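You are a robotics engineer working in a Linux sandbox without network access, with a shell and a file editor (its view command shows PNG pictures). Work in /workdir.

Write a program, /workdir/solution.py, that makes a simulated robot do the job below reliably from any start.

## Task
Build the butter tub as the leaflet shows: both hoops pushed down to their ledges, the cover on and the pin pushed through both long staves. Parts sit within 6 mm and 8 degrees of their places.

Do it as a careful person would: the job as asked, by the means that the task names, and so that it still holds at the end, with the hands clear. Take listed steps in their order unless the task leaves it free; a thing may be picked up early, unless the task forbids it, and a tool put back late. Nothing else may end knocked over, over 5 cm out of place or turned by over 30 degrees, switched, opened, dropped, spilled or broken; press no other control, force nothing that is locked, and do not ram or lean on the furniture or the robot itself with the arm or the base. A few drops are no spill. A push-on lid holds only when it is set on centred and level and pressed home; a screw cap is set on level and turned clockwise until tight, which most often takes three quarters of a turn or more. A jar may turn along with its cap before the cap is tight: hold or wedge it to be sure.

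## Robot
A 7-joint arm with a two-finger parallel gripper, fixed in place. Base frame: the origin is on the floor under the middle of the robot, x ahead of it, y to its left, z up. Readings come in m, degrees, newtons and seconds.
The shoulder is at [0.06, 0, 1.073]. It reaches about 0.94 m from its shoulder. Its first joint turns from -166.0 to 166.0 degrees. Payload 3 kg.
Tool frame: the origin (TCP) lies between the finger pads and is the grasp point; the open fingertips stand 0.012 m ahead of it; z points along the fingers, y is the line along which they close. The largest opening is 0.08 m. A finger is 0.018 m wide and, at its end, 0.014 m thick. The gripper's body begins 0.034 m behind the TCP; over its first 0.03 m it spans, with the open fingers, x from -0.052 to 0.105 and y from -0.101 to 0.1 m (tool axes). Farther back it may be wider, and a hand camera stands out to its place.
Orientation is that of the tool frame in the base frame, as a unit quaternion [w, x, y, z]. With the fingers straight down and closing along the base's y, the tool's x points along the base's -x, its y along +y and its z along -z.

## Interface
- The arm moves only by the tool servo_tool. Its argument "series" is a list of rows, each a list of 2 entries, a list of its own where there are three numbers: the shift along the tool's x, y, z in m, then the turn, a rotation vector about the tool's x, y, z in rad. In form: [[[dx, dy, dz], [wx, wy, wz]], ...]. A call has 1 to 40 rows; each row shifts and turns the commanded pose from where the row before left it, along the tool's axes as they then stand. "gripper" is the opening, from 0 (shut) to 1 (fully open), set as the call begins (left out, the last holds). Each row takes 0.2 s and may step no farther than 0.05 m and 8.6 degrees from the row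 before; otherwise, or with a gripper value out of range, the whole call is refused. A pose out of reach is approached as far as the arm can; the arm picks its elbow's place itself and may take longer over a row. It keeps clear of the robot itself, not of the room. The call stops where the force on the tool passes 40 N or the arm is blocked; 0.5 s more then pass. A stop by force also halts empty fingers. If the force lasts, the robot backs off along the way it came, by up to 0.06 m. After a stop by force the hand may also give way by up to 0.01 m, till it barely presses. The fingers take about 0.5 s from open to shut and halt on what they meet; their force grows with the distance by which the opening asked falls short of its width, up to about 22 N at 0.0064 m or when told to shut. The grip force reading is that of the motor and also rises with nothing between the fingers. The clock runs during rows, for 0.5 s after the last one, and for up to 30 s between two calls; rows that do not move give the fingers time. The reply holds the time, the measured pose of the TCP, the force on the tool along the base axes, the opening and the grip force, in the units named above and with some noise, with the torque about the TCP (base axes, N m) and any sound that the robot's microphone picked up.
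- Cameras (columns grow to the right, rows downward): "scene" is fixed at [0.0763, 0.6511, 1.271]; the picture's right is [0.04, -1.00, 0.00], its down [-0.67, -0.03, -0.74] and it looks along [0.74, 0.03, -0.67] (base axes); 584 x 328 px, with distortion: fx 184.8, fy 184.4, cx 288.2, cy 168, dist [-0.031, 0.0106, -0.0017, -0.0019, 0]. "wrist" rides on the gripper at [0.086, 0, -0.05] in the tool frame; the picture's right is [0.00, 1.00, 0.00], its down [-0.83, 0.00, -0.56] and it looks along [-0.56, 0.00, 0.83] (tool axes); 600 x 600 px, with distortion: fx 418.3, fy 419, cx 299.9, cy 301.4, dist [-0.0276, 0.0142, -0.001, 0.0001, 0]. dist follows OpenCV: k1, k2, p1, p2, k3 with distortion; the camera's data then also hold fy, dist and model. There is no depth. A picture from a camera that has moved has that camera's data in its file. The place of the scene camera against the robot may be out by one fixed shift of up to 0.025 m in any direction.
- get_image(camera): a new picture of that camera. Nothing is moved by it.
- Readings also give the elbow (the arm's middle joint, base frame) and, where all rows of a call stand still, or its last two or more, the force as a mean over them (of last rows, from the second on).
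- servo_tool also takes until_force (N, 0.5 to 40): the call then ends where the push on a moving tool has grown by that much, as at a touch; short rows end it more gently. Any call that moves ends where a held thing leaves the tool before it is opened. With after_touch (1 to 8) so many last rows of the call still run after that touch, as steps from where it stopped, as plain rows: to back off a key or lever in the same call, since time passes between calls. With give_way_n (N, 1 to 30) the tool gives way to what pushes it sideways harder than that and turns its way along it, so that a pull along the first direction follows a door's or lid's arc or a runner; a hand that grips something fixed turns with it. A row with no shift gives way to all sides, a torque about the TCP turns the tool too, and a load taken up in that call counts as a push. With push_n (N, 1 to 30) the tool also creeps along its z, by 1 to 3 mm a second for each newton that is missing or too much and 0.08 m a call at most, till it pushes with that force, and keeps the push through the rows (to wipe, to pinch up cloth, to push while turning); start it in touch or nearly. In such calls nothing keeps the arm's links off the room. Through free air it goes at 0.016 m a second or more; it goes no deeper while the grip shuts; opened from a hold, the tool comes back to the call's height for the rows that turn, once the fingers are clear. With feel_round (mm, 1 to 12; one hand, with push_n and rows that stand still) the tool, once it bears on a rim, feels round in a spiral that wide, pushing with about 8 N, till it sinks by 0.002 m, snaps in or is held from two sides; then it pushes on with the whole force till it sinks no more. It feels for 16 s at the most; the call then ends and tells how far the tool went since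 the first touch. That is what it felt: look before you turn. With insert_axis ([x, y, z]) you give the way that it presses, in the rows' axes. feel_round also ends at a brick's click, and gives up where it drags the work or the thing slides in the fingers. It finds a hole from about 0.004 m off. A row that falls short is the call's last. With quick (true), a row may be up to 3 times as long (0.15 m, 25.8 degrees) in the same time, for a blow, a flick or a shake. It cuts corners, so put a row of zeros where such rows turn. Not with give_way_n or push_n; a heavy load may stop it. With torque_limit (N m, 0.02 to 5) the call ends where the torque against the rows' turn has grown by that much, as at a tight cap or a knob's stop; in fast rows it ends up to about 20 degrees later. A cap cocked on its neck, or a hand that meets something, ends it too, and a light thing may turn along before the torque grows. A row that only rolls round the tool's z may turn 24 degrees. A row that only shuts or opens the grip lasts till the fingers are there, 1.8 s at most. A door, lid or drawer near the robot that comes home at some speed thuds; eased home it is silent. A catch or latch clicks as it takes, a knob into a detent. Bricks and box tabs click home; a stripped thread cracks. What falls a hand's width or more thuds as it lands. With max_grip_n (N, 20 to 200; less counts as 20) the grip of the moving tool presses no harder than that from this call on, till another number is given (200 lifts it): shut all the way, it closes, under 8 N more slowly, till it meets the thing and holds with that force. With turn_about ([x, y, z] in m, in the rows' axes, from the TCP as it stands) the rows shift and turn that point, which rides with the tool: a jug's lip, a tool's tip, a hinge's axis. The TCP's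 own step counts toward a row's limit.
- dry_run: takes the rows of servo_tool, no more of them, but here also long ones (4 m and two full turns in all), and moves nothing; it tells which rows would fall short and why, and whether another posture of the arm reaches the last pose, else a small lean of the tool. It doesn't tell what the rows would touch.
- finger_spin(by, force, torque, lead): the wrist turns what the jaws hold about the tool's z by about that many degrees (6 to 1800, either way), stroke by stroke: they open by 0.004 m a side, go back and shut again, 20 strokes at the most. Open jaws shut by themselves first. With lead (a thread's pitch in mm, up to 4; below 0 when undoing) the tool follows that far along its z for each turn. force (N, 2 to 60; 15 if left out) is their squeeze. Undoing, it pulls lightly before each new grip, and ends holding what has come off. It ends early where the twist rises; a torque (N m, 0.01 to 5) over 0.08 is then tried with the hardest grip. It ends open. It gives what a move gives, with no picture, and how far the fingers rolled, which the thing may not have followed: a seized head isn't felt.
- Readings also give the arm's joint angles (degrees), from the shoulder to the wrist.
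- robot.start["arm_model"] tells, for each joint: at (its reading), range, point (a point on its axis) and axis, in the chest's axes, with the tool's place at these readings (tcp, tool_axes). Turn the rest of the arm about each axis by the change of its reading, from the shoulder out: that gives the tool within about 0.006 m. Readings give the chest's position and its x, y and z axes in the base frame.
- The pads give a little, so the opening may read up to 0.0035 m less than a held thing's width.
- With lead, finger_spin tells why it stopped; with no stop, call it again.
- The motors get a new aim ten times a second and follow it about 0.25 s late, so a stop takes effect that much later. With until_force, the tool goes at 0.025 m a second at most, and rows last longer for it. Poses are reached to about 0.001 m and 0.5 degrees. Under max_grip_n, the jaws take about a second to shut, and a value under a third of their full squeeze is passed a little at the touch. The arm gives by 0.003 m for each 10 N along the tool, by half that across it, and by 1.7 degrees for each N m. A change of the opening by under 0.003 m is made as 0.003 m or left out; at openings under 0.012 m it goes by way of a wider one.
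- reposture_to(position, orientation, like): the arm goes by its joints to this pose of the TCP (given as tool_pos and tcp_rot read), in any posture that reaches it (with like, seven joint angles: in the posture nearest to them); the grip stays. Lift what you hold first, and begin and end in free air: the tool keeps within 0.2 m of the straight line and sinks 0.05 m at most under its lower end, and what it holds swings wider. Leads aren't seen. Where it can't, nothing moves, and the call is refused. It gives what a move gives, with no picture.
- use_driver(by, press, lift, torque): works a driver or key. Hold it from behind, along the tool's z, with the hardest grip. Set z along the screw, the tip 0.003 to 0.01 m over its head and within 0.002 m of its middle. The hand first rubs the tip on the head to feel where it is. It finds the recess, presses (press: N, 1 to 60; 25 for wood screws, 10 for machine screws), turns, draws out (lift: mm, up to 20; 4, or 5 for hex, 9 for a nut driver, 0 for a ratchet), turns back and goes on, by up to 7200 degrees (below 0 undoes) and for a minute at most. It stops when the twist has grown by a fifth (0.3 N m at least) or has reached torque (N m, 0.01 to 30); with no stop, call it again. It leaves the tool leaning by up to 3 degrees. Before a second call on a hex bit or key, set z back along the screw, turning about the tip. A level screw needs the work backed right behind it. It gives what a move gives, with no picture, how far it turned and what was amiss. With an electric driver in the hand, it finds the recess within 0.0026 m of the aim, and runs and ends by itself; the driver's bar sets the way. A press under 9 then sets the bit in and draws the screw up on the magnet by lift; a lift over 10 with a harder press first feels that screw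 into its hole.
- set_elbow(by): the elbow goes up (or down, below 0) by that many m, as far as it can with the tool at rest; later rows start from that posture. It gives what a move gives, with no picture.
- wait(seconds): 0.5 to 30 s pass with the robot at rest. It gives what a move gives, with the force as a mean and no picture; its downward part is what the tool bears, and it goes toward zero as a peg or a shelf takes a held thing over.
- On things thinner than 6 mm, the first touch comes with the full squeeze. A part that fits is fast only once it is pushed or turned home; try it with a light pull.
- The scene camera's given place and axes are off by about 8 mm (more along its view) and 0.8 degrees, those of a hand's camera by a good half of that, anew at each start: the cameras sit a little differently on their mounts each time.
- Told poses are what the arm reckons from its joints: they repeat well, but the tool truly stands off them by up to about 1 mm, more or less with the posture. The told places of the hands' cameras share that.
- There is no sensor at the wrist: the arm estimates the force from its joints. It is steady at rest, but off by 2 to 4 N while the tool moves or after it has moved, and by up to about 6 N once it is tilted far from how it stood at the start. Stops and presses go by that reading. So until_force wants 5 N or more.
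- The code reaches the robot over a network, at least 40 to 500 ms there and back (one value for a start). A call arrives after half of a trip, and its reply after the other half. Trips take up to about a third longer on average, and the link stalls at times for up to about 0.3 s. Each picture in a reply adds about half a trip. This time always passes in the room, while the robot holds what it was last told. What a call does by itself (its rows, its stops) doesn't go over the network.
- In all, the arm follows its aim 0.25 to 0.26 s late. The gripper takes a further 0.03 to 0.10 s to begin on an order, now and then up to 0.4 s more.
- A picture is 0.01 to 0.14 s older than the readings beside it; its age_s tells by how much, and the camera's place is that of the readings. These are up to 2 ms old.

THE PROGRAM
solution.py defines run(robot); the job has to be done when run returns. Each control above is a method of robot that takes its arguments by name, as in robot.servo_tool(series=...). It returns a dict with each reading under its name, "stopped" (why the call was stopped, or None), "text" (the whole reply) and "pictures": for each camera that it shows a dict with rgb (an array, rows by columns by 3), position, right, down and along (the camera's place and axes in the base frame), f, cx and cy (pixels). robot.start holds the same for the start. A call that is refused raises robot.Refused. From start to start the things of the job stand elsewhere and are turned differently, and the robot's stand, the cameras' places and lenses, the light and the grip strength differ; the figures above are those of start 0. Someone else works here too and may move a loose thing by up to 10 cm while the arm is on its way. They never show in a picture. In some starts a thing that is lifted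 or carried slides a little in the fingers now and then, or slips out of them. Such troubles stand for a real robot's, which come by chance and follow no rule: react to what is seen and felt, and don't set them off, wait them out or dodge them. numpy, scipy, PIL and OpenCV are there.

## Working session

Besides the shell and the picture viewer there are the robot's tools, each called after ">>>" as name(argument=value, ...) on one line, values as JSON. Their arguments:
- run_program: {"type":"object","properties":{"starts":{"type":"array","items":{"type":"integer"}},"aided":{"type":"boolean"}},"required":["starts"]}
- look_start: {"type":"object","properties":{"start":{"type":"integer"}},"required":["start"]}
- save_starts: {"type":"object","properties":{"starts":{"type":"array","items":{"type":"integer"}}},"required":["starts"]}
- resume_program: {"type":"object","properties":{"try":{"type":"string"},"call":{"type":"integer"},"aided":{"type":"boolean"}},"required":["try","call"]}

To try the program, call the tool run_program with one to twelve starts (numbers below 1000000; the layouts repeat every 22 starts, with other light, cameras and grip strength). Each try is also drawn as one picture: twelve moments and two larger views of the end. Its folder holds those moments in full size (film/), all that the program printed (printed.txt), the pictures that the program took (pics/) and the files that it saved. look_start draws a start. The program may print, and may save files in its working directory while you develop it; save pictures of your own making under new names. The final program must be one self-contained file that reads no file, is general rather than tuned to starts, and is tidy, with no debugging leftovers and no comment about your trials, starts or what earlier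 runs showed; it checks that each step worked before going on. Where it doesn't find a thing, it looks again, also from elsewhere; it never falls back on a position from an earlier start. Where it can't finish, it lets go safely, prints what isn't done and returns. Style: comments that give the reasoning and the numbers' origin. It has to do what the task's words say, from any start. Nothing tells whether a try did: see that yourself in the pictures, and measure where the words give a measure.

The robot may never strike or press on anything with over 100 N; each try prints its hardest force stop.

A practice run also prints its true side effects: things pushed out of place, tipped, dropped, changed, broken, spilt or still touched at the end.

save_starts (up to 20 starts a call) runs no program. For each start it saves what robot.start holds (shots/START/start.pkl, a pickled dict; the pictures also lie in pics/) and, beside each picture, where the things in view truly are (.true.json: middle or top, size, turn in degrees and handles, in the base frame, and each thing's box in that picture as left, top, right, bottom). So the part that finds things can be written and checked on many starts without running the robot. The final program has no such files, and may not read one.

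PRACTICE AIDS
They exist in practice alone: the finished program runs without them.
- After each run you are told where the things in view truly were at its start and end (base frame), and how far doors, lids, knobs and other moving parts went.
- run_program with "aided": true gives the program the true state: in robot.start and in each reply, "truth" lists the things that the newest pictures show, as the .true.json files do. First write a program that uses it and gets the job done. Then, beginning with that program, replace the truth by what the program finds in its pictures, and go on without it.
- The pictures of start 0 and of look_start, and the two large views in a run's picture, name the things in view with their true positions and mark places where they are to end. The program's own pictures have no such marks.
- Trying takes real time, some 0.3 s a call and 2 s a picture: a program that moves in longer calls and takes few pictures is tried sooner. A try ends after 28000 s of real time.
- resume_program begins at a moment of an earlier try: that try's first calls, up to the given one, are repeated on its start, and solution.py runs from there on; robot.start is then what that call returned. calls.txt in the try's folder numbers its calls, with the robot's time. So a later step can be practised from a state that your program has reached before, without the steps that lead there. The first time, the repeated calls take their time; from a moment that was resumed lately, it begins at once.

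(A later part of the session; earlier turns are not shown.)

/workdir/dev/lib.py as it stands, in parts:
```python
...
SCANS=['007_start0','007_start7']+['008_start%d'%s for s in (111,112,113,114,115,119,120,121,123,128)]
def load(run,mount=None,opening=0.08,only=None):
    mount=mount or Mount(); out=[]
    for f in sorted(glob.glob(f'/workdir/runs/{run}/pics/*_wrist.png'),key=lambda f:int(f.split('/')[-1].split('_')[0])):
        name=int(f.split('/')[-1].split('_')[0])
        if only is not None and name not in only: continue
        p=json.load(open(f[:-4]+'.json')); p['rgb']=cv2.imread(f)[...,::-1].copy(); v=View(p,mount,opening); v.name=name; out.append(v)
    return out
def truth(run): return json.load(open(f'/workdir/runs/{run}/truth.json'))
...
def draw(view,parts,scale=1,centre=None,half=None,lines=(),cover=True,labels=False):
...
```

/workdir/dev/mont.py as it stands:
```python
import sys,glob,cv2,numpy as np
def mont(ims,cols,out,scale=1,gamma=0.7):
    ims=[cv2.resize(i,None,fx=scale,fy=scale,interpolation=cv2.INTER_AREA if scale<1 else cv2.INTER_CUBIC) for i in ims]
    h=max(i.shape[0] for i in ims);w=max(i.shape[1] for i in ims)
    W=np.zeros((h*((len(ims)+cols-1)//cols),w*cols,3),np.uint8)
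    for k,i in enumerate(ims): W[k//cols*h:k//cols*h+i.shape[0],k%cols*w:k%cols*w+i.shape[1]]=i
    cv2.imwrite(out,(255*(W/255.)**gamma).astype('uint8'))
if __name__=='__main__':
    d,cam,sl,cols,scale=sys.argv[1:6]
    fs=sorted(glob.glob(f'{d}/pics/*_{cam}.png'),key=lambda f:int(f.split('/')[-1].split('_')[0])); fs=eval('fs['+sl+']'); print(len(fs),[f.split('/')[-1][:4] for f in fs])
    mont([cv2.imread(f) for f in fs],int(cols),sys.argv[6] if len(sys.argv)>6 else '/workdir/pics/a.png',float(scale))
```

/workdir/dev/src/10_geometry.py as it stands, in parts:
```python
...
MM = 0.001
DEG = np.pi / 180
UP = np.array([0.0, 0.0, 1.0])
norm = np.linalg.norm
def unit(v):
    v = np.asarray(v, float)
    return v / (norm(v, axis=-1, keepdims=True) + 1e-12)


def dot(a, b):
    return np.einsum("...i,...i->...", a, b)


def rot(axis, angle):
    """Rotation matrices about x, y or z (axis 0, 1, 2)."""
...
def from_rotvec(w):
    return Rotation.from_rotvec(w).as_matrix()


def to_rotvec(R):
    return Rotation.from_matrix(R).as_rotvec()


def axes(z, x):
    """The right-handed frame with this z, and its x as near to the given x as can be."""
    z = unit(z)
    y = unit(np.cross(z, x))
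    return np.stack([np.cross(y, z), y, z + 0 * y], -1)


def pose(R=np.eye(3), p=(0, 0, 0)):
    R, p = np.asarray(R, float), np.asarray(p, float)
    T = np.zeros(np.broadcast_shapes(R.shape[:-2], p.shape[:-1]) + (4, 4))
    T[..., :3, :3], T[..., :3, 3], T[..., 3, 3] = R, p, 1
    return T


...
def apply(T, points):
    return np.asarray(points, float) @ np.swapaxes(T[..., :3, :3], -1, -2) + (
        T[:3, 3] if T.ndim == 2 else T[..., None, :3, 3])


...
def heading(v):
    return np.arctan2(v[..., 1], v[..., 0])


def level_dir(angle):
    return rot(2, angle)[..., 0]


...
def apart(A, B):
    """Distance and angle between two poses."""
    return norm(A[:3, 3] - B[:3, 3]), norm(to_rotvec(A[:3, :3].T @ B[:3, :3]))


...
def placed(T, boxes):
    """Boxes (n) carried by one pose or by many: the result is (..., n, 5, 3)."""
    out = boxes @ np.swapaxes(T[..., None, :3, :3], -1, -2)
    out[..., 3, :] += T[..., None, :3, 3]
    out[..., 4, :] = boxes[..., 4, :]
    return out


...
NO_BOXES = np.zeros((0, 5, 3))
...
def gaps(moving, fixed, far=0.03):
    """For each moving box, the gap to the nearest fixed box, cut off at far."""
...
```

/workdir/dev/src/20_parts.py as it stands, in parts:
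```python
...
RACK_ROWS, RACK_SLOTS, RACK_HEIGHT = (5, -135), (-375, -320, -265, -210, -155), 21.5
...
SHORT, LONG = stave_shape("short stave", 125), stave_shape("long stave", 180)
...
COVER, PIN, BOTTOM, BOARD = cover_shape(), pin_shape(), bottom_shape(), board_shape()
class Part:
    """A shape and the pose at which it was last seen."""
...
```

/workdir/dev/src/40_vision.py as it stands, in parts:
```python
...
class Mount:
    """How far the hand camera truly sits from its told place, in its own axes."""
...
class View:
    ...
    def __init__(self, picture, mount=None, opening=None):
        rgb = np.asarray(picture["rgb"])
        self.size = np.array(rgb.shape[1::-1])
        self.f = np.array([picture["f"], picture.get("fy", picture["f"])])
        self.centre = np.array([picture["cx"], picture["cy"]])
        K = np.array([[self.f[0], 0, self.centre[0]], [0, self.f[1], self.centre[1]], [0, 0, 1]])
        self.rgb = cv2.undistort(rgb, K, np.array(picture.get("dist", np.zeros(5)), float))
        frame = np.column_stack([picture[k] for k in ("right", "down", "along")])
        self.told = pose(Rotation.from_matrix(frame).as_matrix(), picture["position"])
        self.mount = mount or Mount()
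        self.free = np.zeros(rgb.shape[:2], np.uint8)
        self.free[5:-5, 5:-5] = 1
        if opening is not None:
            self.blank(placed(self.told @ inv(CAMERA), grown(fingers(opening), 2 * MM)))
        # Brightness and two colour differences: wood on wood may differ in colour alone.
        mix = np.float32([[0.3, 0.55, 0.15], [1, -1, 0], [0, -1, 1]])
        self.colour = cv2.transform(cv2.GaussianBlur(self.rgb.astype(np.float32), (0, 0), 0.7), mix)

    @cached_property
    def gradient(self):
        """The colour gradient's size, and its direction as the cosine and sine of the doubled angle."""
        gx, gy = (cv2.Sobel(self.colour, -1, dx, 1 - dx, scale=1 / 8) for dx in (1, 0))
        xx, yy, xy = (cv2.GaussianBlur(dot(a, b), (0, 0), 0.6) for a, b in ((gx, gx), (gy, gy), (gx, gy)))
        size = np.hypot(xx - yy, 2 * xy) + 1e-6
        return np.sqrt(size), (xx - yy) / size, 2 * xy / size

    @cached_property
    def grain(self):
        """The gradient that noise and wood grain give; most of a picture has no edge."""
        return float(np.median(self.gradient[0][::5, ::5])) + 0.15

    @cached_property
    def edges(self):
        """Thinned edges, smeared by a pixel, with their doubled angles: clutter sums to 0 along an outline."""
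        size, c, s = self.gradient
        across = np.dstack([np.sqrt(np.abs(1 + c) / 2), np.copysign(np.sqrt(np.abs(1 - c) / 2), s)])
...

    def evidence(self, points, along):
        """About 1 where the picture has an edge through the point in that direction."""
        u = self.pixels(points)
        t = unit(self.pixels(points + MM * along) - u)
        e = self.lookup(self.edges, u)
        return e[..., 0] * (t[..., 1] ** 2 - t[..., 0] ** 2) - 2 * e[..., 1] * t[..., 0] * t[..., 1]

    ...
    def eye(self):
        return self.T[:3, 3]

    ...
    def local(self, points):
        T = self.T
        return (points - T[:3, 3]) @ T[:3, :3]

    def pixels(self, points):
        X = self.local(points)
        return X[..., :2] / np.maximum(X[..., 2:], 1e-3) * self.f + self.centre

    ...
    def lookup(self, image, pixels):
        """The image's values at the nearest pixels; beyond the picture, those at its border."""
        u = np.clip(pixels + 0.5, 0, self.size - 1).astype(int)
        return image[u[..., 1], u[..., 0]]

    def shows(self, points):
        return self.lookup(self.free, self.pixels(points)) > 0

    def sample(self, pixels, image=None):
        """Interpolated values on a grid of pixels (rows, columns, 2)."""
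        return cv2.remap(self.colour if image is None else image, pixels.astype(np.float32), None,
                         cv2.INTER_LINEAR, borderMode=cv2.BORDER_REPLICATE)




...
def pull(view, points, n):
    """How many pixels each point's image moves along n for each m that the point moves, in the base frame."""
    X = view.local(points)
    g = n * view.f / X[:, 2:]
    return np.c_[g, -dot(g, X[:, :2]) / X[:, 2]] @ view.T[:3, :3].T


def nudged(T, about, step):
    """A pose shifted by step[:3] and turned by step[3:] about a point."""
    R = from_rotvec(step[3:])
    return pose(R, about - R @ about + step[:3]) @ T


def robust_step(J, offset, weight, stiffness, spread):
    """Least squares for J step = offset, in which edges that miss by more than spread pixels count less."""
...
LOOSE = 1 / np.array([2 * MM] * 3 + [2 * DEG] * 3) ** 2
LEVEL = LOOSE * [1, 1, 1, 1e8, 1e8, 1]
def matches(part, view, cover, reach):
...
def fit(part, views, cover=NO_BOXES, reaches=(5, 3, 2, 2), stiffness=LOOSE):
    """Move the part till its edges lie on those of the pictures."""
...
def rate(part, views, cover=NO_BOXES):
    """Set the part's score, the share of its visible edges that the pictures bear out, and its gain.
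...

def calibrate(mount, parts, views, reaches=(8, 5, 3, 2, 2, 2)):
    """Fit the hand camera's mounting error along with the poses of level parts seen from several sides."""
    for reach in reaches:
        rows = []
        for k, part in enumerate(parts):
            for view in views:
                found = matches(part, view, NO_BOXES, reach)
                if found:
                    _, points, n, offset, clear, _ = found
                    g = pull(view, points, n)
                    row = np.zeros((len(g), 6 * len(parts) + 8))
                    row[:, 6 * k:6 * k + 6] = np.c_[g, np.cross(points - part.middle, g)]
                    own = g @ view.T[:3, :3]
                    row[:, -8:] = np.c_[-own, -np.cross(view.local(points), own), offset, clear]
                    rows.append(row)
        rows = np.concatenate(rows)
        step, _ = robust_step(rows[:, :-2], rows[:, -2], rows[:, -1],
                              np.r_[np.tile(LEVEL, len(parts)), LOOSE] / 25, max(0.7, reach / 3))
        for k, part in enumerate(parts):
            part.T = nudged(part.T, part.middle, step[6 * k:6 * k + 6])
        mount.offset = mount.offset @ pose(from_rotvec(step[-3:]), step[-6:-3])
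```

View /workdir/pics/a.png

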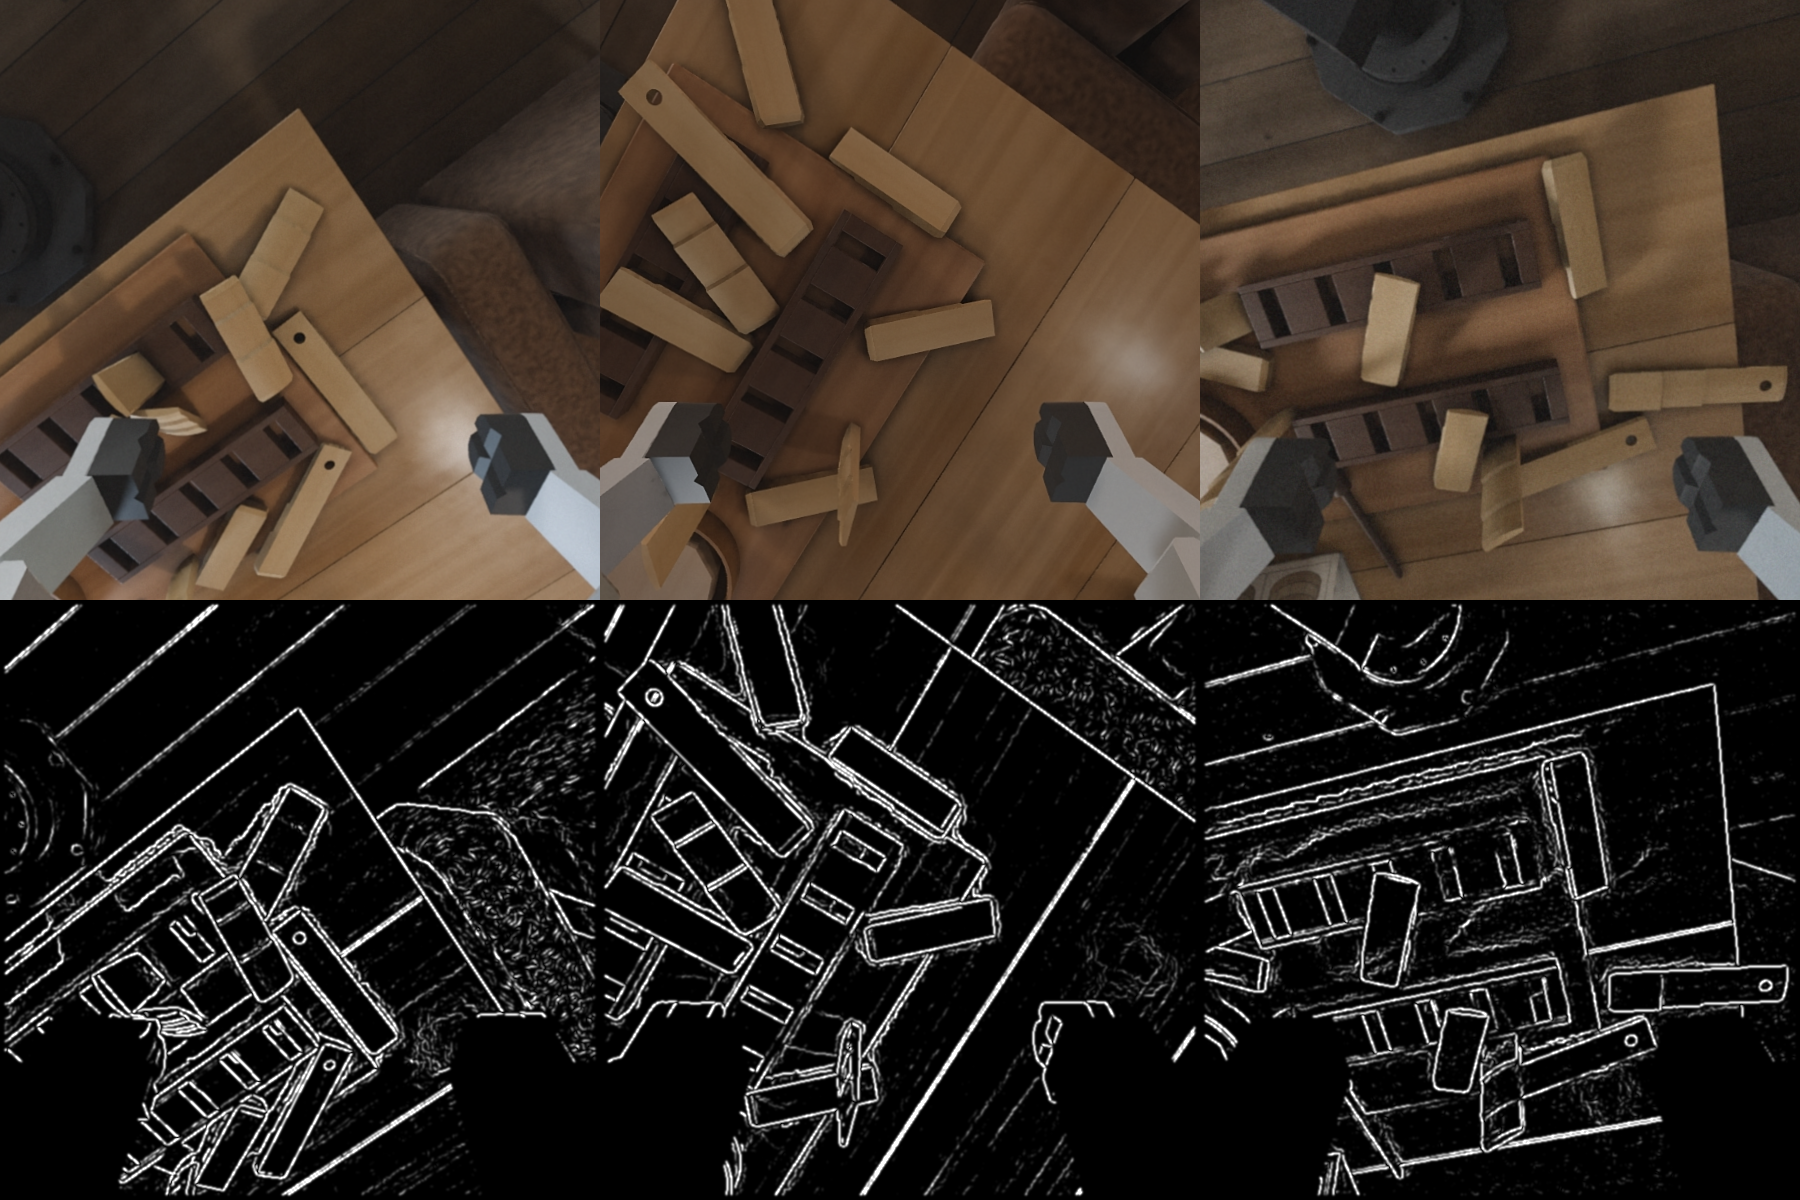

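```bash
cd /workdir; sed -i 's/grown(fingers(opening), 2 \* MM)/grown(fingers(opening), 3 * MM)/' dev/src/40_vision.py
python3 - <<'E'
s=open('/workdir/dev/src/40_vision.py').read()
s=s.replace('''    def evidence(self, points, along):
        """About 1 where the picture has an edge through the point in that direction."""
        u = self.pixels(points)
        t = unit(self.pixels(points + MM * along) - u)
        e = self.lookup(self.edges, u)
''','''    @cached_property
    def broad_edges(self):
        return cv2.GaussianBlur(self.edges, (0, 0), 1.8) * 1.7

    def evidence(self, points, along, broad=False):
        """About 1 where the picture has an edge through the point in that direction."""
        u = self.pixels(points)
        t = unit(self.pixels(points + MM * along) - u)
        e = self.lookup(self.broad_edges if broad else self.edges, u)
''')
s=s.replace('''    def evidence(self''','''    @cached_property
    def segments(self):
        """The straight edges of 14 pixels or more, as pairs of pixels."""
        grey = np.clip(self.colour[..., 0] * 1.6 / self.grain, 0, None)
        grey = np.where(grey < 170, grey, 170 + 85 * np.tanh((grey - 170) / 120)).astype(np.uint8)
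        found = cv2.createLineSegmentDetector(cv2.LSD_REFINE_STD, 1.0).detect(grey)[0]
        ends = np.zeros((0, 2, 2)) if found is None else found.reshape(-1, 2, 2).astype(float)
        return ends[(norm(ends[:, 1] - ends[:, 0], axis=1) > 14) & (self.lookup(self.free, ends.mean(1)) > 0)]

    def evidence(self''')
open('/workdir/dev/src/40_vision.py','w').write(s)
E
cat > dev/src/50_finding.py <<'E'
# ------------------------------------------------------------------ finding the parts


def level_grid(middle, half, cell, z):
    ticks = np.arange(-half, half, cell)
    x, y = np.meshgrid(ticks + middle[0], ticks + middle[1])
    return np.dstack([x, y, np.full_like(x, z)])


def peaks(image, count, apart_cells=9):
    """The highest local maxima as (row, column) pairs."""
    rows, columns = np.nonzero(image >= cv2.dilate(image, np.ones((apart_cells, apart_cells))))
    order = np.argsort(-image[rows, columns])[:count]
    return list(zip(rows[order], columns[order]))


def spot_tub(view):
    """The best match in one picture of the bottom's pale floor within its dark groove, at any distance."""
    ticks = np.arange(-18, 19) * 4.0
    r, a = np.hypot(ticks, ticks[:, None]), np.arctan2(ticks[:, None], ticks)
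    sector = np.floor(a / (np.pi / 3)) % 6
    light = np.log(view.colour[..., 0] + 5)
    found = []
    for depth in 0.2 * 1.06 ** np.arange(23):
        ahead = view.eye + depth * view.T[:3, 2] / max(-view.T[2, 2], 0.5)
        grid = level_grid(ahead, 1.1 * depth, 4 * MM, view.eye[2] - depth)
        flat = view.sample(view.pixels(grid), light)
        contrast = np.full(flat.shape, np.inf, np.float32)
        for k in range(6):
            floor, groove = (sector == k) & (r < 50) & (r > 30), (sector == k) & (r > 57) & (r < 66)
            contrast = np.minimum(contrast, cv2.filter2D(flat, -1, floor / floor.sum() - groove / groove.sum()))
        contrast[~view.shows(grid)] = 0
        found += [(contrast[cell], grid[cell]) for cell in peaks(contrast, 2)]
    found.sort(key=lambda f: -f[0])
    tubs = [rate(fit(Part(BOTTOM, pose(rot(2, yaw), place - 26 * MM * UP)), [view], stiffness=LEVEL / 25), [view])
            for _, place in found[:5] for yaw in (0, 12 * DEG, 24 * DEG)]
    return max(tubs, key=lambda tub: tub.gain)


def lay(shape, top, views, middle, half, heights, yaws, count, cell=2.5 * MM):
    """Likely poses of a level part: its edges at the height top are correlated with the pictures' edges."""
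    on_top = (np.abs(shape.points[:, 2] - top) < MM) & (np.abs(shape.along[:, 2]) < 0.1)
    found = []
    for z in heights:
        grid = level_grid(middle, half, cell, z + top)
        field = np.zeros((2,) + grid.shape[:2], np.float32)
        looks = np.ones(grid.shape[:2], np.float32)
        for view in views:
            shown = view.shows(grid)
            looks += shown
            for k in range(4):
                field[k % 2][shown] += (1 if k < 2 else -1) * view.evidence(grid[shown], level_dir(k * np.pi / 4), True)
        field /= looks
        for yaw in yaws:
            xy = np.round(shape.points[on_top] @ rot(2, yaw).T / cell).astype(int)[:, :2]
            reach = np.abs(xy).max()
            angle = 2 * (heading(shape.along[on_top]) + yaw)
            match = 0
            for plane, wave in zip(field, (np.cos(angle), np.sin(angle))):
                kernel = np.zeros((2 * reach + 1,) * 2, np.float32)
                np.add.at(kernel, (xy[:, 1] + reach, xy[:, 0] + reach), wave)
                match = match + cv2.filter2D(plane, -1, kernel, borderType=cv2.BORDER_CONSTANT)
            found += [(match[c], pose(rot(2, yaw), grid[c] - top * UP)) for c in peaks(match, count)]
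    found.sort(key=lambda f: -f[0])
    parts = []
    for _, T in found:
        if len(parts) < count and all(np.any(np.greater(apart(T, p.T), (0.012, 20 * DEG))) for p in parts):
            parts.append(Part(shape, T))
    return parts


def showing(views, point, most=10):
    """The views that have the point in the picture, the nearest first."""
    return sorted((v for v in views if v.shows(point)), key=lambda v: norm(v.eye - point))[:most]


def support(views, points, along, broad=False):
    """The mean evidence for edges through the points over the views that show them."""
    total, looks = np.zeros(points.shape[:-1]), np.zeros(points.shape[:-1])
    for view in views:
        total += np.clip(view.evidence(points, along, broad), 0, 1) ** (1 if broad else 1.5)
        looks += view.shows(points)
    return total / np.maximum(looks, min(3, len(views)))


def space_lines(views, floor, ceiling):
    """Straight edges in space (n, 2, 3): segments paired across two views and borne out by the others."""
    f = np.linspace(0.08, 0.92, 7)[:, None]
    rays = [view.rays(view.segments) for view in views]
    planes = [unit(np.cross(r[:, 0], r[:, 1])) for r in rays]
    lines, merits = [np.zeros((0, 2, 3))], [np.zeros(0)]
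    for a, view in enumerate(views):
        others = sorted((b for b, v in enumerate(views) if norm(v.eye - view.eye) > 0.03),
                        key=lambda b: norm(views[b].eye - view.eye))[:7]
        source, ends = [np.zeros(0, int)], [np.zeros((0, 2, 3))]
        for b in others[:5]:
            slant = rays[a] @ planes[b].T
            depth = planes[b] @ (views[b].eye - view.eye) / np.where(np.abs(slant) < 1e-9, 1e-9, slant)
            z = view.eye[2] + depth * rays[a][..., 2:]
            i, j = np.nonzero(((z > floor) & (z < ceiling) & (depth > 0.08)).all(1)
                              & (np.abs(planes[a] @ planes[b].T) < np.cos(7 * DEG)))
            P = view.eye + depth[i, :, j, None] * rays[a][i]
            start, way = views[b].segments[j, 0], views[b].segments[j, 1] - views[b].segments[j, 0]
            s = dot(views[b].pixels(P) - start[:, None], way[:, None]) / dot(way, way)[:, None]
            shared = np.minimum(s[:, 1], 1) - np.maximum(s[:, 0], 0)
            keep = shared > 0.4 * np.maximum(1, s[:, 1] - s[:, 0])
            source.append(i[keep])
            ends.append(P[keep])
        source, ends = np.concatenate(source), np.concatenate(ends)
        way = ends[:, 1:] - ends[:, :1]
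        points = ends[:, :1] + f * way
        found = np.zeros(len(ends))
        looks = np.zeros(len(ends))
        for b in others:
            found += np.clip(views[b].evidence(points, unit(way)), 0, 1).mean(1) ** 2
            looks += views[b].shows(points).mean(1)
        # One of the views is the pair's own, so it proves nothing.
        merit = (found - 0.8) / np.maximum(looks - 1, min(2, len(views) - 2))
        order = np.argsort(-merit)
        best = order[np.unique(source[order], return_index=True)[1]]
        best = best[merit[best] > 0.3]
        lines.append(ends[best])
        merits.append(merit[best])
    return merged(np.concatenate(lines), np.concatenate(merits))


def merged(lines, merits):
    """Drop lines that lie along a better one; gives the rest, and how many stand behind each."""
    length = norm(lines[:, 1] - lines[:, 0], axis=1)
    left, kept, votes = np.ones(len(lines), bool), [], []
    for k in np.argsort(-merits * np.sqrt(length)):
        if left[k]:
            offset = lines - lines[k].mean(0)
            s = offset @ unit(lines[k, 1] - lines[k, 0])
            same = left & ((dot(offset, offset) - s * s < (2.5 * MM) ** 2) & (np.abs(s) < length[k] / 2 + 0.012)).all(1)
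            left &= ~same
            kept.append(k)
            votes.append(same.sum())
    return lines[kept], np.array(votes, int)


def stave_guesses(lines, views, floor):
    """Rectangles of a stave's size that have one of the lines as a long side: (merit, shape, pose of its middle)."""
    way = lines[:, 1] - lines[:, 0]
    along, middle = unit(way), lines.mean(1)
    frame = axes(along, np.where(np.abs(along[:, 2:]) < 0.9, UP, [1, 0, 0]))
    sides = np.einsum("nij,rj->nri", frame, level_dir(np.arange(72) * 5 * DEG))
    points = (middle[:, None, None] + FACE_WIDTH * sides[:, :, None]
              + np.linspace(-0.45, 0.45, 7)[:, None] * way[:, None, None])
    merit = support(views, points, along[:, None, None]).mean(2) * (points[..., 2].min(2) > floor - 2 * MM)
    merit *= (merit >= np.roll(merit, 1, 1)) & (merit > np.roll(merit, -1, 1))
    n, r = np.repeat(np.arange(len(lines)), 2), np.argsort(-merit, 1)[:, :2].ravel()
    n, r = n[merit[n, r] > 0.2], r[merit[n, r] > 0.2]
    along, side, cell = along[n], sides[n, r], 2.5 * MM
    s = np.arange(-72, 73) * cell
    spine = (middle[n] + FACE_WIDTH / 2 * side)[:, None] + s[:, None] * along[:, None]
    long_sides = sum(support(views, spine + k * FACE_WIDTH * side[:, None], along[:, None], True) for k in (-0.5, 0.5))
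    ends = sum(support(views, spine + k * FACE_WIDTH * side[:, None], side[:, None], True) for k in (-0.3, 0, 0.3)) / 3
    ends *= spine[..., 2] > floor - 4 * MM
    running = np.cumsum(long_sides, 1)
    guesses = []
    for shape in (SHORT, LONG):
        m = round(shape.height / cell)
        merit = (running[:, m:] - running[:, :-m]) / m + 0.6 * (ends[:, m:] + ends[:, :-m])
        merit *= (spine[:, m:, 2] > floor - 6 * MM) & (spine[:, :-m, 2] > floor - 6 * MM)
        merit *= (s[m:] > 0) & (s[:-m] < 0)
        for k, first in enumerate(merit.argmax(1)):
            guesses.append((merit[k, first], shape, pose(axes(along[k], np.cross(side[k], along[k])),
                                                         spine[k, first] + shape.height / 2 * along[k])))
    return sorted(guesses, key=lambda g: -g[0])


FACE_WIDTH = 0.037      # between the 35 mm of the inner face and the 38 to 42 mm of the outer one
HALF_TURNS = (np.eye(3), rot(0, np.pi), rot(2, np.pi), rot(1, np.pi))


def turned_staves(shape, middle):
    """The four ways in which a stave may fill the same slab; middle is the pose of the slab's middle."""
    return [Part(shape, middle @ pose(R) @ pose(p=(-4.5 * MM, 0, -shape.height / 2))) for R in HALF_TURNS]


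def slab(stave):
    return stave.T @ pose(p=(4.5 * MM, 0, stave.shape.height / 2))


def best_turn(stave, views, cover):
    """Fit all four ways of lying. The best one comes back, with its lead over the next as a share."""
    rivals = [rate(fit(p, views, cover, (4, 3, 2, 2)), views, cover) for p in turned_staves(stave.shape, slab(stave))]
    rivals.sort(key=lambda p: -p.gain)
    rivals[0].lead = (rivals[0].gain - rivals[1].gain) / max(rivals[0].gain, 100)
    return rivals[0]


def clash(part, others, depth=2.5 * MM):
    """Whether the part would reach into one of the others."""
    fixed = np.concatenate([NO_BOXES] + [placed(p.T, p.shape.core) for p in others])
    return len(fixed) > 0 and gaps(placed(part.T, part.shape.core), fixed).min() < -depth
E
cat > dev/t.py <<'E'
from lib import *
for r in SCANS:
    m=Mount(); V=load(r,m); T=truth(r); tb=[x for x in T if x['name']=='tub bottom'][0]
    k=len(V)-22; t=time.time()
    s=spot_tub(V[k-1]); print(r,len(V),'first',round(s.score,2),round(s.gain),s.middle-tb['centre'],end=' ')
    tub=spot_tub(V[k]); print('2nd',round(tub.score,2),tub.middle-tb['centre'],round(time.time()-t,1))
    C=V[k:k+4]; calibrate(m,[tub],C); rate(tub,C)
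    print('   cal',round(tub.score,2),(tub.middle-tb['centre'])*1e3,m.offset[:3,3]*1e3,to_rotvec(m.offset[:3,:3])/DEG)
    t=time.time(); B=lay(BOARD,RACK_HEIGHT*MM,C,tub.middle,0.45,[tub.T[2,3]],heading(tub.T[:3,0])+np.arange(10)*36*DEG,3)
    B=[rate(fit(b,C,stiffness=LEVEL),C) for b in B]; b=max(B,key=lambda b:b.gain); print('   board',[round(x.score,2) for x in B],heading(b.T[:3,0])/DEG,(b.T[:3,3]-tub.T[:3,3])*1e3,round(time.time()-t,1))
    calibrate(m,[tub,b],V[k:k+18],(3,2,2)); rate(tub,C); rate(b,V[k:k+18])
    print('   cal',round(tub.score,2),round(b.score,2),(tub.middle-tb['centre'])*1e3,m.offset[:3,3]*1e3,to_rotvec(m.offset[:3,:3])/DEG,(b.T[:3,3]-tub.T[:3,3])*1e3)
    pickle.dump((m.offset,tub.T,b.T),open(f'/workdir/runs/{r}/cal.pkl','wb'))
E
cd dev; python3 t.py
```

```text
007_start0 23 first 0.35 32 [ 0.1427 -0.3924 -0.0094] 2nd 0.68 [ 0.0003 -0.0004  0.0046] 1.3
   cal 0.69 [-0.3108 -0.1085 -0.005 ] [1.7487 1.1092 3.6517] [-0.1825 -0.3072  0.7744]
   board [np.float64(0.45), np.float64(0.2), np.float64(0.21)] -45.85981624646404 [-0.0112  0.2589 -2.1081] 0.4
   cal 0.69 0.25 [-0.3588 -0.1453  0.2029] [1.668  1.5703 3.2409] [-0.1046 -0.2899  0.4811] [ 0.261  -0.0052 -1.5107]
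007_start7 25 first 0.65 530 [ 0.0039 -0.0016 -0.0112] 2nd 0.68 [-0.0022  0.0029 -0.012 ] 1.3
   cal 0.35 [ -1.2795   3.1356 -10.4321] [13.6943 -0.3814 -1.6779] [ 0.277  -1.8412 -5.4547]
   board [np.float64(0.12), np.float64(0.12), np.float64(0.14)] 139.66682010577574 [  5.4086 179.7755   2.2354] 0.4
   cal 0.35 0.11 [ -1.4461   3.3428 -11.0778] [13.9559 -0.8674 -1.7483] [ 0.1986 -1.9193 -5.3296] [  5.7069 179.5399   3.0047]
008_start111 22 first 0.17 -19 [ 1.0742  1.3555 -0.3419] 2nd 0.24 [ 0.6158 -0.4334  0.0093] 1.3
   cal 0.27 [ 622.459  -436.0222    9.7623] [ 2.5892 -5.7505 -3.3989] [-0.9157  0.5227  0.712 ]
   board [np.float64(0.1), np.float64(0.11), np.float64(0.08)] -40.76519806105354 [-54.2542  81.9096  -0.7324] 0.4
   cal 0.25 0.07 [ 622.7705 -437.8154   11.6932] [ 4.4317 -4.6555 -5.8094] [-0.9301  0.3153  0.9062] [-55.4712  82.9646   0.2667]
008_start112 22 first 0.38 35 [ 0.6688  0.4923 -0.1712] 2nd 0.72 [-0.0019 -0.0072 -0.0046] 1.3
   cal 0.63 [-1.0729 -2.2673 -2.908 ] [ 4.7945  7.9548 -1.5254] [0.8229 0.0282 0.3832]
   board [np.float64(0.44), np.float64(0.2), np.float64(0.34)] -45.885187529427625 [-0.4658 -0.8652 -0.5999] 0.5
   cal 0.6 0.34 [-1.1333 -1.4266 -2.0839] [ 3.7047  5.7828 -2.7756] [0.4855 0.3303 0.1148] [-0.3185 -0.2769 -0.5303]
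008_start113 23 first 0.79 877 [-0.001  -0.0041 -0.012 ] 2nd 0.74 [ 0.002   0.0125 -0.0032] 1.4
   cal 0.3 [ 1.5648 13.3855 -3.9315] [ 4.1792 -4.9228 -0.984 ] [-0.6634 -0.7124 -2.3906]
   board [np.float64(0.13), np.float64(0.13), np.float64(0.1)] -150.42400027270335 [  62.3886 -122.1516   -0.2918] 0.5
   cal 0.3 0.12 [ 1.4112 13.1677 -3.6277] [ 4.9251 -4.6243 -1.1994] [-0.6392 -0.8051 -2.2494] [  62.7286 -121.833    -1.0056]
008_start114 22 first 0.3 -2 [ 0.6786  0.3232 -0.1409] 2nd 0.38 [ 0.1488 -0.3596 -0.0089] 1.3
   cal 0.39 [ 168.7497 -360.9542  -15.0032] [-1.8635 32.9482 -2.6833] [ 3.4299  0.4974 -1.4441]
   board [np.float64(0.11), np.float64(0.08), np.float64(0.09)] -171.39090035712155 [-68.6071 332.5379  -0.0528] 0.4
   cal 0.37 0.1 [ 168.7059 -361.514   -14.8965] [-3.5736 32.7208 -2.4814] [ 3.4063  0.6482 -1.5008] [-68.4325 332.8304  -0.2791]
008_start115 25 first 0.45 207 [-0.0031 -0.0025  0.0075] 2nd 0.43 [-0.0091 -0.0025  0.0027] 1.4
   cal 0.31 [-6.1877 -1.4871 -0.3747] [ -6.1896 -10.2475   1.0311] [-1.4137  1.2227  3.2811]
   board [np.float64(0.11), np.float64(0.12), np.float64(0.17)] -49.44821809944315 [ 3.4817 -2.3223 -0.4362] 0.4
   cal 0.29 0.12 [-6.0933 -1.3503 -0.4349] [-5.2422 -9.7773  0.033 ] [-1.3483  1.1352  3.2678] [ 3.4343 -2.0318 -0.2087]
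008_start119 24 first 0.7 604 [-0.0066  0.0063  0.0094] 2nd 0.7 [-0.0065  0.0063  0.0095] 1.3
   cal 0.42 [-6.0718  7.1987  7.5367] [-2.4288  6.0525 -1.7115] [ 0.8045  0.1995 -0.6278]
   board [np.float64(0.2), np.float64(0.16), np.float64(0.17)] 136.42273722743138 [-378.0527  373.9136    2.4742] 0.4
   cal 0.41 0.13 [-5.9954  7.0394  8.0135] [-3.6461  5.2845 -1.8356] [ 0.6677  0.3606 -0.6103] [-377.973   374.1242    2.1154]
008_start120 22 first 0.21 -20 [ 1.178   0.5858 -0.3074] 2nd 0.4 [0.0007 0.002  0.0014] 1.3
   cal 0.61 [ 0.2593  0.6429 -0.4767] [-1.5454 -0.4063  3.7845] [ 0.0317  0.1126 -0.1949]
   board [np.float64(0.53), np.float64(0.23), np.float64(0.27)] -44.9322555258851 [-0.4764  0.1481 -1.4087] 0.5
   cal 0.6 0.57 [0.2572 0.5713 0.0563] [-0.6821  0.2619  3.0689] [ 0.1276 -0.0207 -0.1124] [-0.1888 -0.0264 -1.1687]
008_start121 24 first 0.66 574 [-0.0043  0.0016  0.0045] 2nd 0.65 [-0.0043  0.0016  0.0045] 1.3
   cal 0.69 [-1.9335 -0.1189 -0.2332] [-2.771  -0.1976  5.1135] [-0.1826 -0.0962 -0.3206]
   board [np.float64(0.53), np.float64(0.3), np.float64(0.45)] -44.82008803335462 [-0.1527 -0.0177 -1.4266] 0.4
   cal 0.62 0.49 [-1.8748  0.0758  0.6599] [-2.1292 -0.6599  4.8395] [-0.3055 -0.1376 -0.1109] [ 0.4449 -0.1817 -2.0835]
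008_start123 22 first 0.17 -29 [ 1.0869 -0.8164 -0.1879] 2nd 0.19 [ 0.3918  0.12   -0.3372] 1.3
   cal 0.16 [ 397.0824  109.8523 -349.9738] [18.2864 15.9766 -7.7172] [ 1.1071 -1.8342  1.448 ]
   board [np.float64(0.09), np.float64(0.1), np.float64(0.09)] 22.58015891338439 [332.6311 371.274    0.7707] 0.5
   cal 0.15 0.07 [ 397.06    109.6168 -349.1861] [12.6328 15.8333 -7.3835] [ 1.0485 -1.4574  1.4719] [332.2338 371.1354   1.5139]
008_start128 23 first 0.76 528 [ 0.0076 -0.0048 -0.0116] 2nd 0.72 [ 0.001   0.0084 -0.0098] 1.3
   cal 0.42 [ 0.4821  6.7188 -6.4533] [ 0.4082 -1.0103 -4.0661] [-0.0956  0.0649  0.6588]
   board [np.float64(0.35), np.float64(0.28), np.float64(0.23)] -45.53722306531916 [-0.9614  0.5615 -0.6023] 0.4
   cal 0.4 0.18 [ 0.2096  6.4918 -6.1334] [ 0.2889  0.0954 -4.65  ] [0.0206 0.1191 0.5363] [-0.7506  0.2603 -0.4077]
```

```bash
cd /workdir; python3 - <<'E'
s=open('/workdir/dev/src/40_vision.py').read()
s=s[:s.index('def calibrate')]+'''def calibrate(mount, parts, sightings):
    """Fit the hand camera's mounting error along with the poses of level parts seen from several sides.

    A sighting is the part's index, a view, and the part as fitted to that view alone.
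    """
    marks = []
    for k, view, own in sightings:
        found = matches(own, view, NO_BOXES, 2)
        if found:
            i, points, n, offset, clear, _ = found
            marks.append((k, view, i, n, dot(view.pixels(points), n) + offset, clear))
    for spread in (20, 5, 1.5, 0.7):
        rows = []
        for k, view, i, n, mark, clear in marks:
            points = apply(parts[k].T, parts[k].shape.points[i])
            g = pull(view, points, n)
            own = g @ view.T[:3, :3]
            row = np.zeros((len(g), 6 * len(parts) + 8))
            row[:, 6 * k:6 * k + 6] = np.c_[g, np.cross(points - parts[k].middle, g)]
            row[:, -8:] = np.c_[-own, -np.cross(view.local(points), own), mark - dot(view.pixels(points), n), clear]
            rows.append(row)
        rows = np.concatenate(rows)
        step, _ = robust_step(rows[:, :-2], rows[:, -2], rows[:, -1], np.r_[np.tile(LEVEL, len(parts)), LOOSE] / 25, spread)
        for k, part in enumerate(parts):
            part.T = nudged(part.T, part.middle, step[6 * k:6 * k + 6])
        mount.offset = mount.offset @ pose(from_rotvec(step[-3:]), step[-6:-3])
'''
open('/workdir/dev/src/40_vision.py','w').write(s)
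s=open('/workdir/dev/src/50_finding.py').read()
s=s.replace('''def lay(shape''','''def nearest_turn(T, like, period):
    """A symmetric part's pose, turned about its z by whole periods to lie nearest to another."""
    angle = heading(T[:3, :3].T @ like[:3, 0])
    return T @ pose(rot(2, np.round(angle / period) * period))


def lay(shape''')
open('/workdir/dev/src/50_finding.py','w').write(s)
E
cat > dev/t.py <<'E'
from lib import *
for r in SCANS:
    m=Mount(); V=load(r,m); T=truth(r); tb=[x for x in T if x['name']=='tub bottom'][0]
    ks=[k for k,v in enumerate(V[:8]) if norm(v.pixels(np.array(tb['centre']))-v.centre)<15 and v.eye[2]<1.12 and k>0]
    C=[V[k] for k in ks]; own=[spot_tub(v) for v in C]; print(r,ks,[round(float(o.score),2) for o in own])
    tub=Part(BOTTOM,own[0].T)
    for o in own: o.T=nearest_turn(o.T,tub.T,36*DEG)
    calibrate(m,[tub],[(0,v,o) for v,o in zip(C,own)]); rate(tub,C)
    print('   cal',round(tub.score,2),(tub.middle-tb['centre'])*1e3,m.offset[:3,3]*1e3,to_rotvec(m.offset[:3,:3])/DEG)
    t=time.time(); B=lay(BOARD,RACK_HEIGHT*MM,C,tub.middle,0.45,[tub.T[2,3]],heading(tub.T[:3,0])+np.arange(10)*36*DEG,3)
    B=[rate(fit(b,C,stiffness=LEVEL),C) for b in B]; b=max(B,key=lambda b:b.gain); print('   board',[round(float(x.score),2) for x in B],heading(b.T[:3,0])/DEG,(b.T[:3,3]-tub.T[:3,3])*1e3,round(time.time()-t,1))
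    A=V[ks[0]:ks[-1]+15]
    for it in range(2):
        calibrate(m,[tub,b],[(k,v,fit(Part(p.shape,p.T),[v],reaches=(4,2))) for k,p in enumerate((tub,b)) for v in A]); rate(tub,C); rate(b,A)
        print('   cal',round(tub.score,2),round(b.score,2),(tub.middle-tb['centre'])*1e3,m.offset[:3,3]*1e3,to_rotvec(m.offset[:3,:3])/DEG,(b.T[:3,3]-tub.T[:3,3])*1e3)
    pickle.dump((m.offset,tub.T,b.T,ks[0]),open(f'/workdir/runs/{r}/cal.pkl','wb'))
E
cd dev; python3 t.py
```

```text
007_start0 [1, 2, 3, 4] [0.68, 0.67, 0.71, 0.4]
   cal 0.69 [-0.3347 -0.1074  0.0583] [1.8631 1.3702 3.4615] [-0.1447 -0.3257  0.8344]
   board [0.45, 0.23, 0.2] -45.91860123351102 [-0.0242  0.2606 -2.006 ] 0.4
   cal 0.67 0.44 [-0.3733 -0.3066  0.2382] [-0.2034  1.0897  3.2482] [-0.1848  0.002   0.0393] [ 0.361  -0.0201 -1.6951]
   cal 0.66 0.45 [-0.4444 -0.2799  0.3334] [-0.7394  1.0705  3.083 ] [-0.1893  0.0945  0.0276] [ 0.4691 -0.1609 -1.4166]
007_start7 [3, 4, 5, 6] [0.68, 0.72, 0.38, 0.71]
   cal 0.61 [-0.3866  1.6641 -2.0077] [11.1587  0.9454 -8.5028] [ 0.5531 -0.9988  1.802 ]
   board [0.1, 0.12, 0.13] 135.19411525716907 [-422.7633  258.4427   -0.4549] 0.4
   cal 0.64 0.1 [-0.2601  1.6087 -1.6849] [10.0754  1.6827 -9.2952] [ 0.667  -0.8291  1.7331] [-423.3639  258.9565   -0.747 ]
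   cal 0.64 0.1 [-0.2457  1.6045 -1.6958] [ 9.8645  1.8393 -9.3389] [ 0.6928 -0.7957  1.7219] [-423.5206  259.0074   -0.7638]
008_start111 [1, 2] [0.6, 0.41]
   cal 0.45 [ 0.5321 -0.2109 -6.2528] [30.342   6.2778 -1.1905] [ 0.65   -5.0927 10.0862]
   board [0.41, 0.34, 0.33] -55.8042008247745 [ 0.7324  0.1975 -1.4175] 0.3
   cal 0.51 0.13 [-0.0117 -1.402  -5.6379] [31.1864  6.018  -1.1447] [ 0.6629 -5.1269 10.0917] [ 0.8541  1.6753 -2.8174]
   cal 0.51 0.13 [-0.1096 -1.536  -5.0824] [31.5924  6.712  -0.748 ] [ 0.7582 -5.1922  9.9704] [ 1.0466  1.9494 -4.0391]
008_start112 [1, 2] [0.48, 0.77]
   cal 0.68 [-0.6079 -0.8984 -3.67  ] [76.4823 29.7199  9.7383] [  1.2412 -12.7988  26.5672]
   board [0.15, 0.13, 0.16] -74.90584792223456 [153.4002 -32.4954  -1.9162] 0.3
   cal 0.68 0.09 [-0.6132 -0.8619 -2.9226] [76.4842 30.7029  8.9208] [  1.3522 -12.8203  26.5371] [153.6544 -32.0329  -2.6322]
   cal 0.67 0.09 [-0.6417 -0.8312 -2.9167] [76.4973 30.8916  8.8865] [  1.3757 -12.8279  26.5937] [153.8803 -31.958   -2.8251]
008_start113 [1, 2, 3, 4] [0.74, 0.68, 0.44, 0.76]
   cal 0.73 [-0.154   1.8087 -0.6686] [ 7.2976  6.7739 -6.6405] [-0.1251 -0.2239  0.7603]
   board [0.36, 0.25, 0.21] -45.51162313239979 [ 0.3654  1.2132 -1.2896] 0.4
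   cal 0.73 0.56 [-0.1636  1.7518 -0.4601] [ 4.7048  5.0833 -6.9787] [-0.3821  0.2024 -0.1086] [-0.0372 -0.1053 -0.8251]
   cal 0.72 0.56 [-0.1369  1.7962 -0.4658] [ 4.781   5.0936 -7.0007] [-0.3802  0.2016 -0.1274] [-0.0387 -0.1427 -0.9101]
008_start114 [1, 2] [0.44, 0.47]
   cal 0.51 [1.6157 1.0608 0.9443] [-11.3168   7.8817   1.1406] [1.3657 0.257  3.5265]
   board [0.19, 0.22, 0.18] 132.30228437728314 [-447.7787  303.8999    0.6806] 0.3
   cal 0.5 0.11 [ 1.4261  0.8172 -1.1854] [-11.8471   7.6133   1.8381] [1.4883 0.4089 3.3609] [-447.5446  303.7333    0.5394]
   cal 0.48 0.13 [ 1.7095  0.6528 -0.4359] [-9.4955  7.5122 -0.4386] [1.4607 0.0595 3.1923] [-446.532   304.6201    0.8163]
008_start115 [3, 4, 5, 6] [0.43, 0.43, 0.42, 0.66]
   cal 0.35 [-2.0006  0.605  -2.7379] [-0.1391 -5.2872 14.9578] [-0.2591  0.5296  0.7292]
   board [0.15, 0.16, 0.13] 40.454390209443744 [429.5193 384.6048  -0.0599] 0.4
   cal 0.35 0.13 [-2.059   0.9566 -2.6773] [ 1.8547 -5.1044 13.0445] [-0.252   0.2936  0.6345] [430.5241 384.4976   0.3951]
   cal 0.3 0.14 [-2.2336  1.0772 -3.0179] [ 3.0375 -4.5301 11.7751] [-0.1948  0.1066  0.4823] [429.1774 385.8742   1.4407]
008_start119 [3, 4] [0.48, 0.71]
   cal 0.6 [ 0.7302 -1.4536  9.2451] [62.3193 39.2223 12.1604] [  2.3913 -13.4532  27.4125]
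   board [0.16, 0.15, 0.16] -74.95493554759555 [139.2599  20.1459  -0.8085] 0.3
   cal 0.6 0.08 [ 0.89   -1.2772 10.0646] [63.4131 40.1429 11.3007] [  2.4344 -13.6289  27.4493] [139.2205  20.4138  -1.1347]
   cal 0.6 0.08 [ 0.9402 -1.2454 10.2322] [63.8051 40.237  11.3548] [  2.4217 -13.7068  27.511 ] [139.4128  20.754   -1.6701]
008_start120 [1, 2, 3] [0.6, 0.41, 0.43]
   cal 0.4 [ 1.1848 -0.205   6.8842] [85.5887 25.2918 -1.6521] [  0.4132 -14.5823  26.8989]
   board [0.09, 0.11, 0.14] -75.31843929668592 [-0.0087 -9.6964 -1.0425] 0.4
   cal 0.4 0.07 [ 1.2429 -0.1647  7.9869] [85.26   24.9062 -2.8174] [  0.2917 -14.5097  26.9589] [ 0.3103 -9.8315 -1.6059]
   cal 0.4 0.07 [ 1.3096 -0.142   8.0933] [84.8723 24.6202 -3.2137] [  0.2312 -14.4241  27.0924] [ 0.4946 -9.7336 -1.9864]
008_start121 [3, 4] [0.67, 0.7]
   cal 0.69 [-1.8008 -0.0084  4.0956] [-0.6117  1.6555  1.077 ] [-0.1925 -0.436   0.4711]
   board [0.24, 0.22, 0.2] 134.16304181514093 [-323.7546  346.9211    1.1063] 0.3
   cal 0.66 0.21 [-1.7479 -0.1003  0.7587] [-3.2235  0.5901  4.6531] [-0.1272 -0.0281 -0.1155] [-327.9984  342.7793    0.1822]
   cal 0.66 0.21 [-1.7798 -0.033   0.5576] [-3.1462  0.347   4.8753] [-0.1519 -0.0309 -0.1363] [-328.3228  342.4052    0.0996]
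008_start123 [1, 2] [0.3, 0.36]
   cal 0.29 [-2.4162 -0.4916  4.7685] [20.8056  3.1228  9.699 ] [-0.6839 -2.4263  5.1255]
   board [0.1, 0.1, 0.09] -154.19931770784925 [-109.7215 -160.3081    0.65  ] 0.3
   cal 0.28 0.08 [-2.4451 -0.809   2.5184] [20.3826  1.8208 11.6423] [-0.7565 -2.3585  5.0247] [-109.8892 -160.0781    1.6108]
   cal 0.27 0.08 [-2.7209 -0.9646  1.7653] [18.8959  1.5045 12.0922] [-0.7724 -2.1417  4.9586] [-109.1898 -159.9842    1.6615]
008_start128 [1, 2, 3, 4] [0.72, 0.64, 0.42, 0.72]
   cal 0.15 [ 0.334   1.2625 -1.1675] [ 9.3389  3.1476 -1.4666] [ 0.5591 -0.6952 -1.9107]
   board [0.08, 0.12, 0.08] -161.28378958083707 [ 127.264  -153.2697    0.0258] 0.4
   cal 0.4 0.08 [ 0.122   1.1722 -1.5178] [ 9.9842  4.9609 -5.2466] [ 0.7688 -0.7626 -1.2228] [ 127.2419 -153.4775    1.8873]
   cal 0.55 0.09 [ 0.0531  0.9294 -0.6704] [ 9.0982  5.2775 -9.029 ] [ 0.848  -0.6304 -0.6055] [ 128.0024 -153.9461    2.6499]
```

```bash
cd /workdir/dev; cat > t.py <<'E'
from lib import *
ims=[]
for r,k in (('008_start111',2),('008_start115',3),('008_start123',1),('008_start123',2),('008_start114',1),('007_start7',5)):
    V=load(r); o=spot_tub(V[k]); print(o.score); ims.append(draw(V[k],[o],2.3,o.middle,120))
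mont(ims,3,'/workdir/pics/a.png',1,0.7)
E
python3 t.py
```

```text
0.40591949623640017
0.42827640194819855
0.30227604613230297
0.36160187538560323
0.43534046331472115
0.38396786415658807
```

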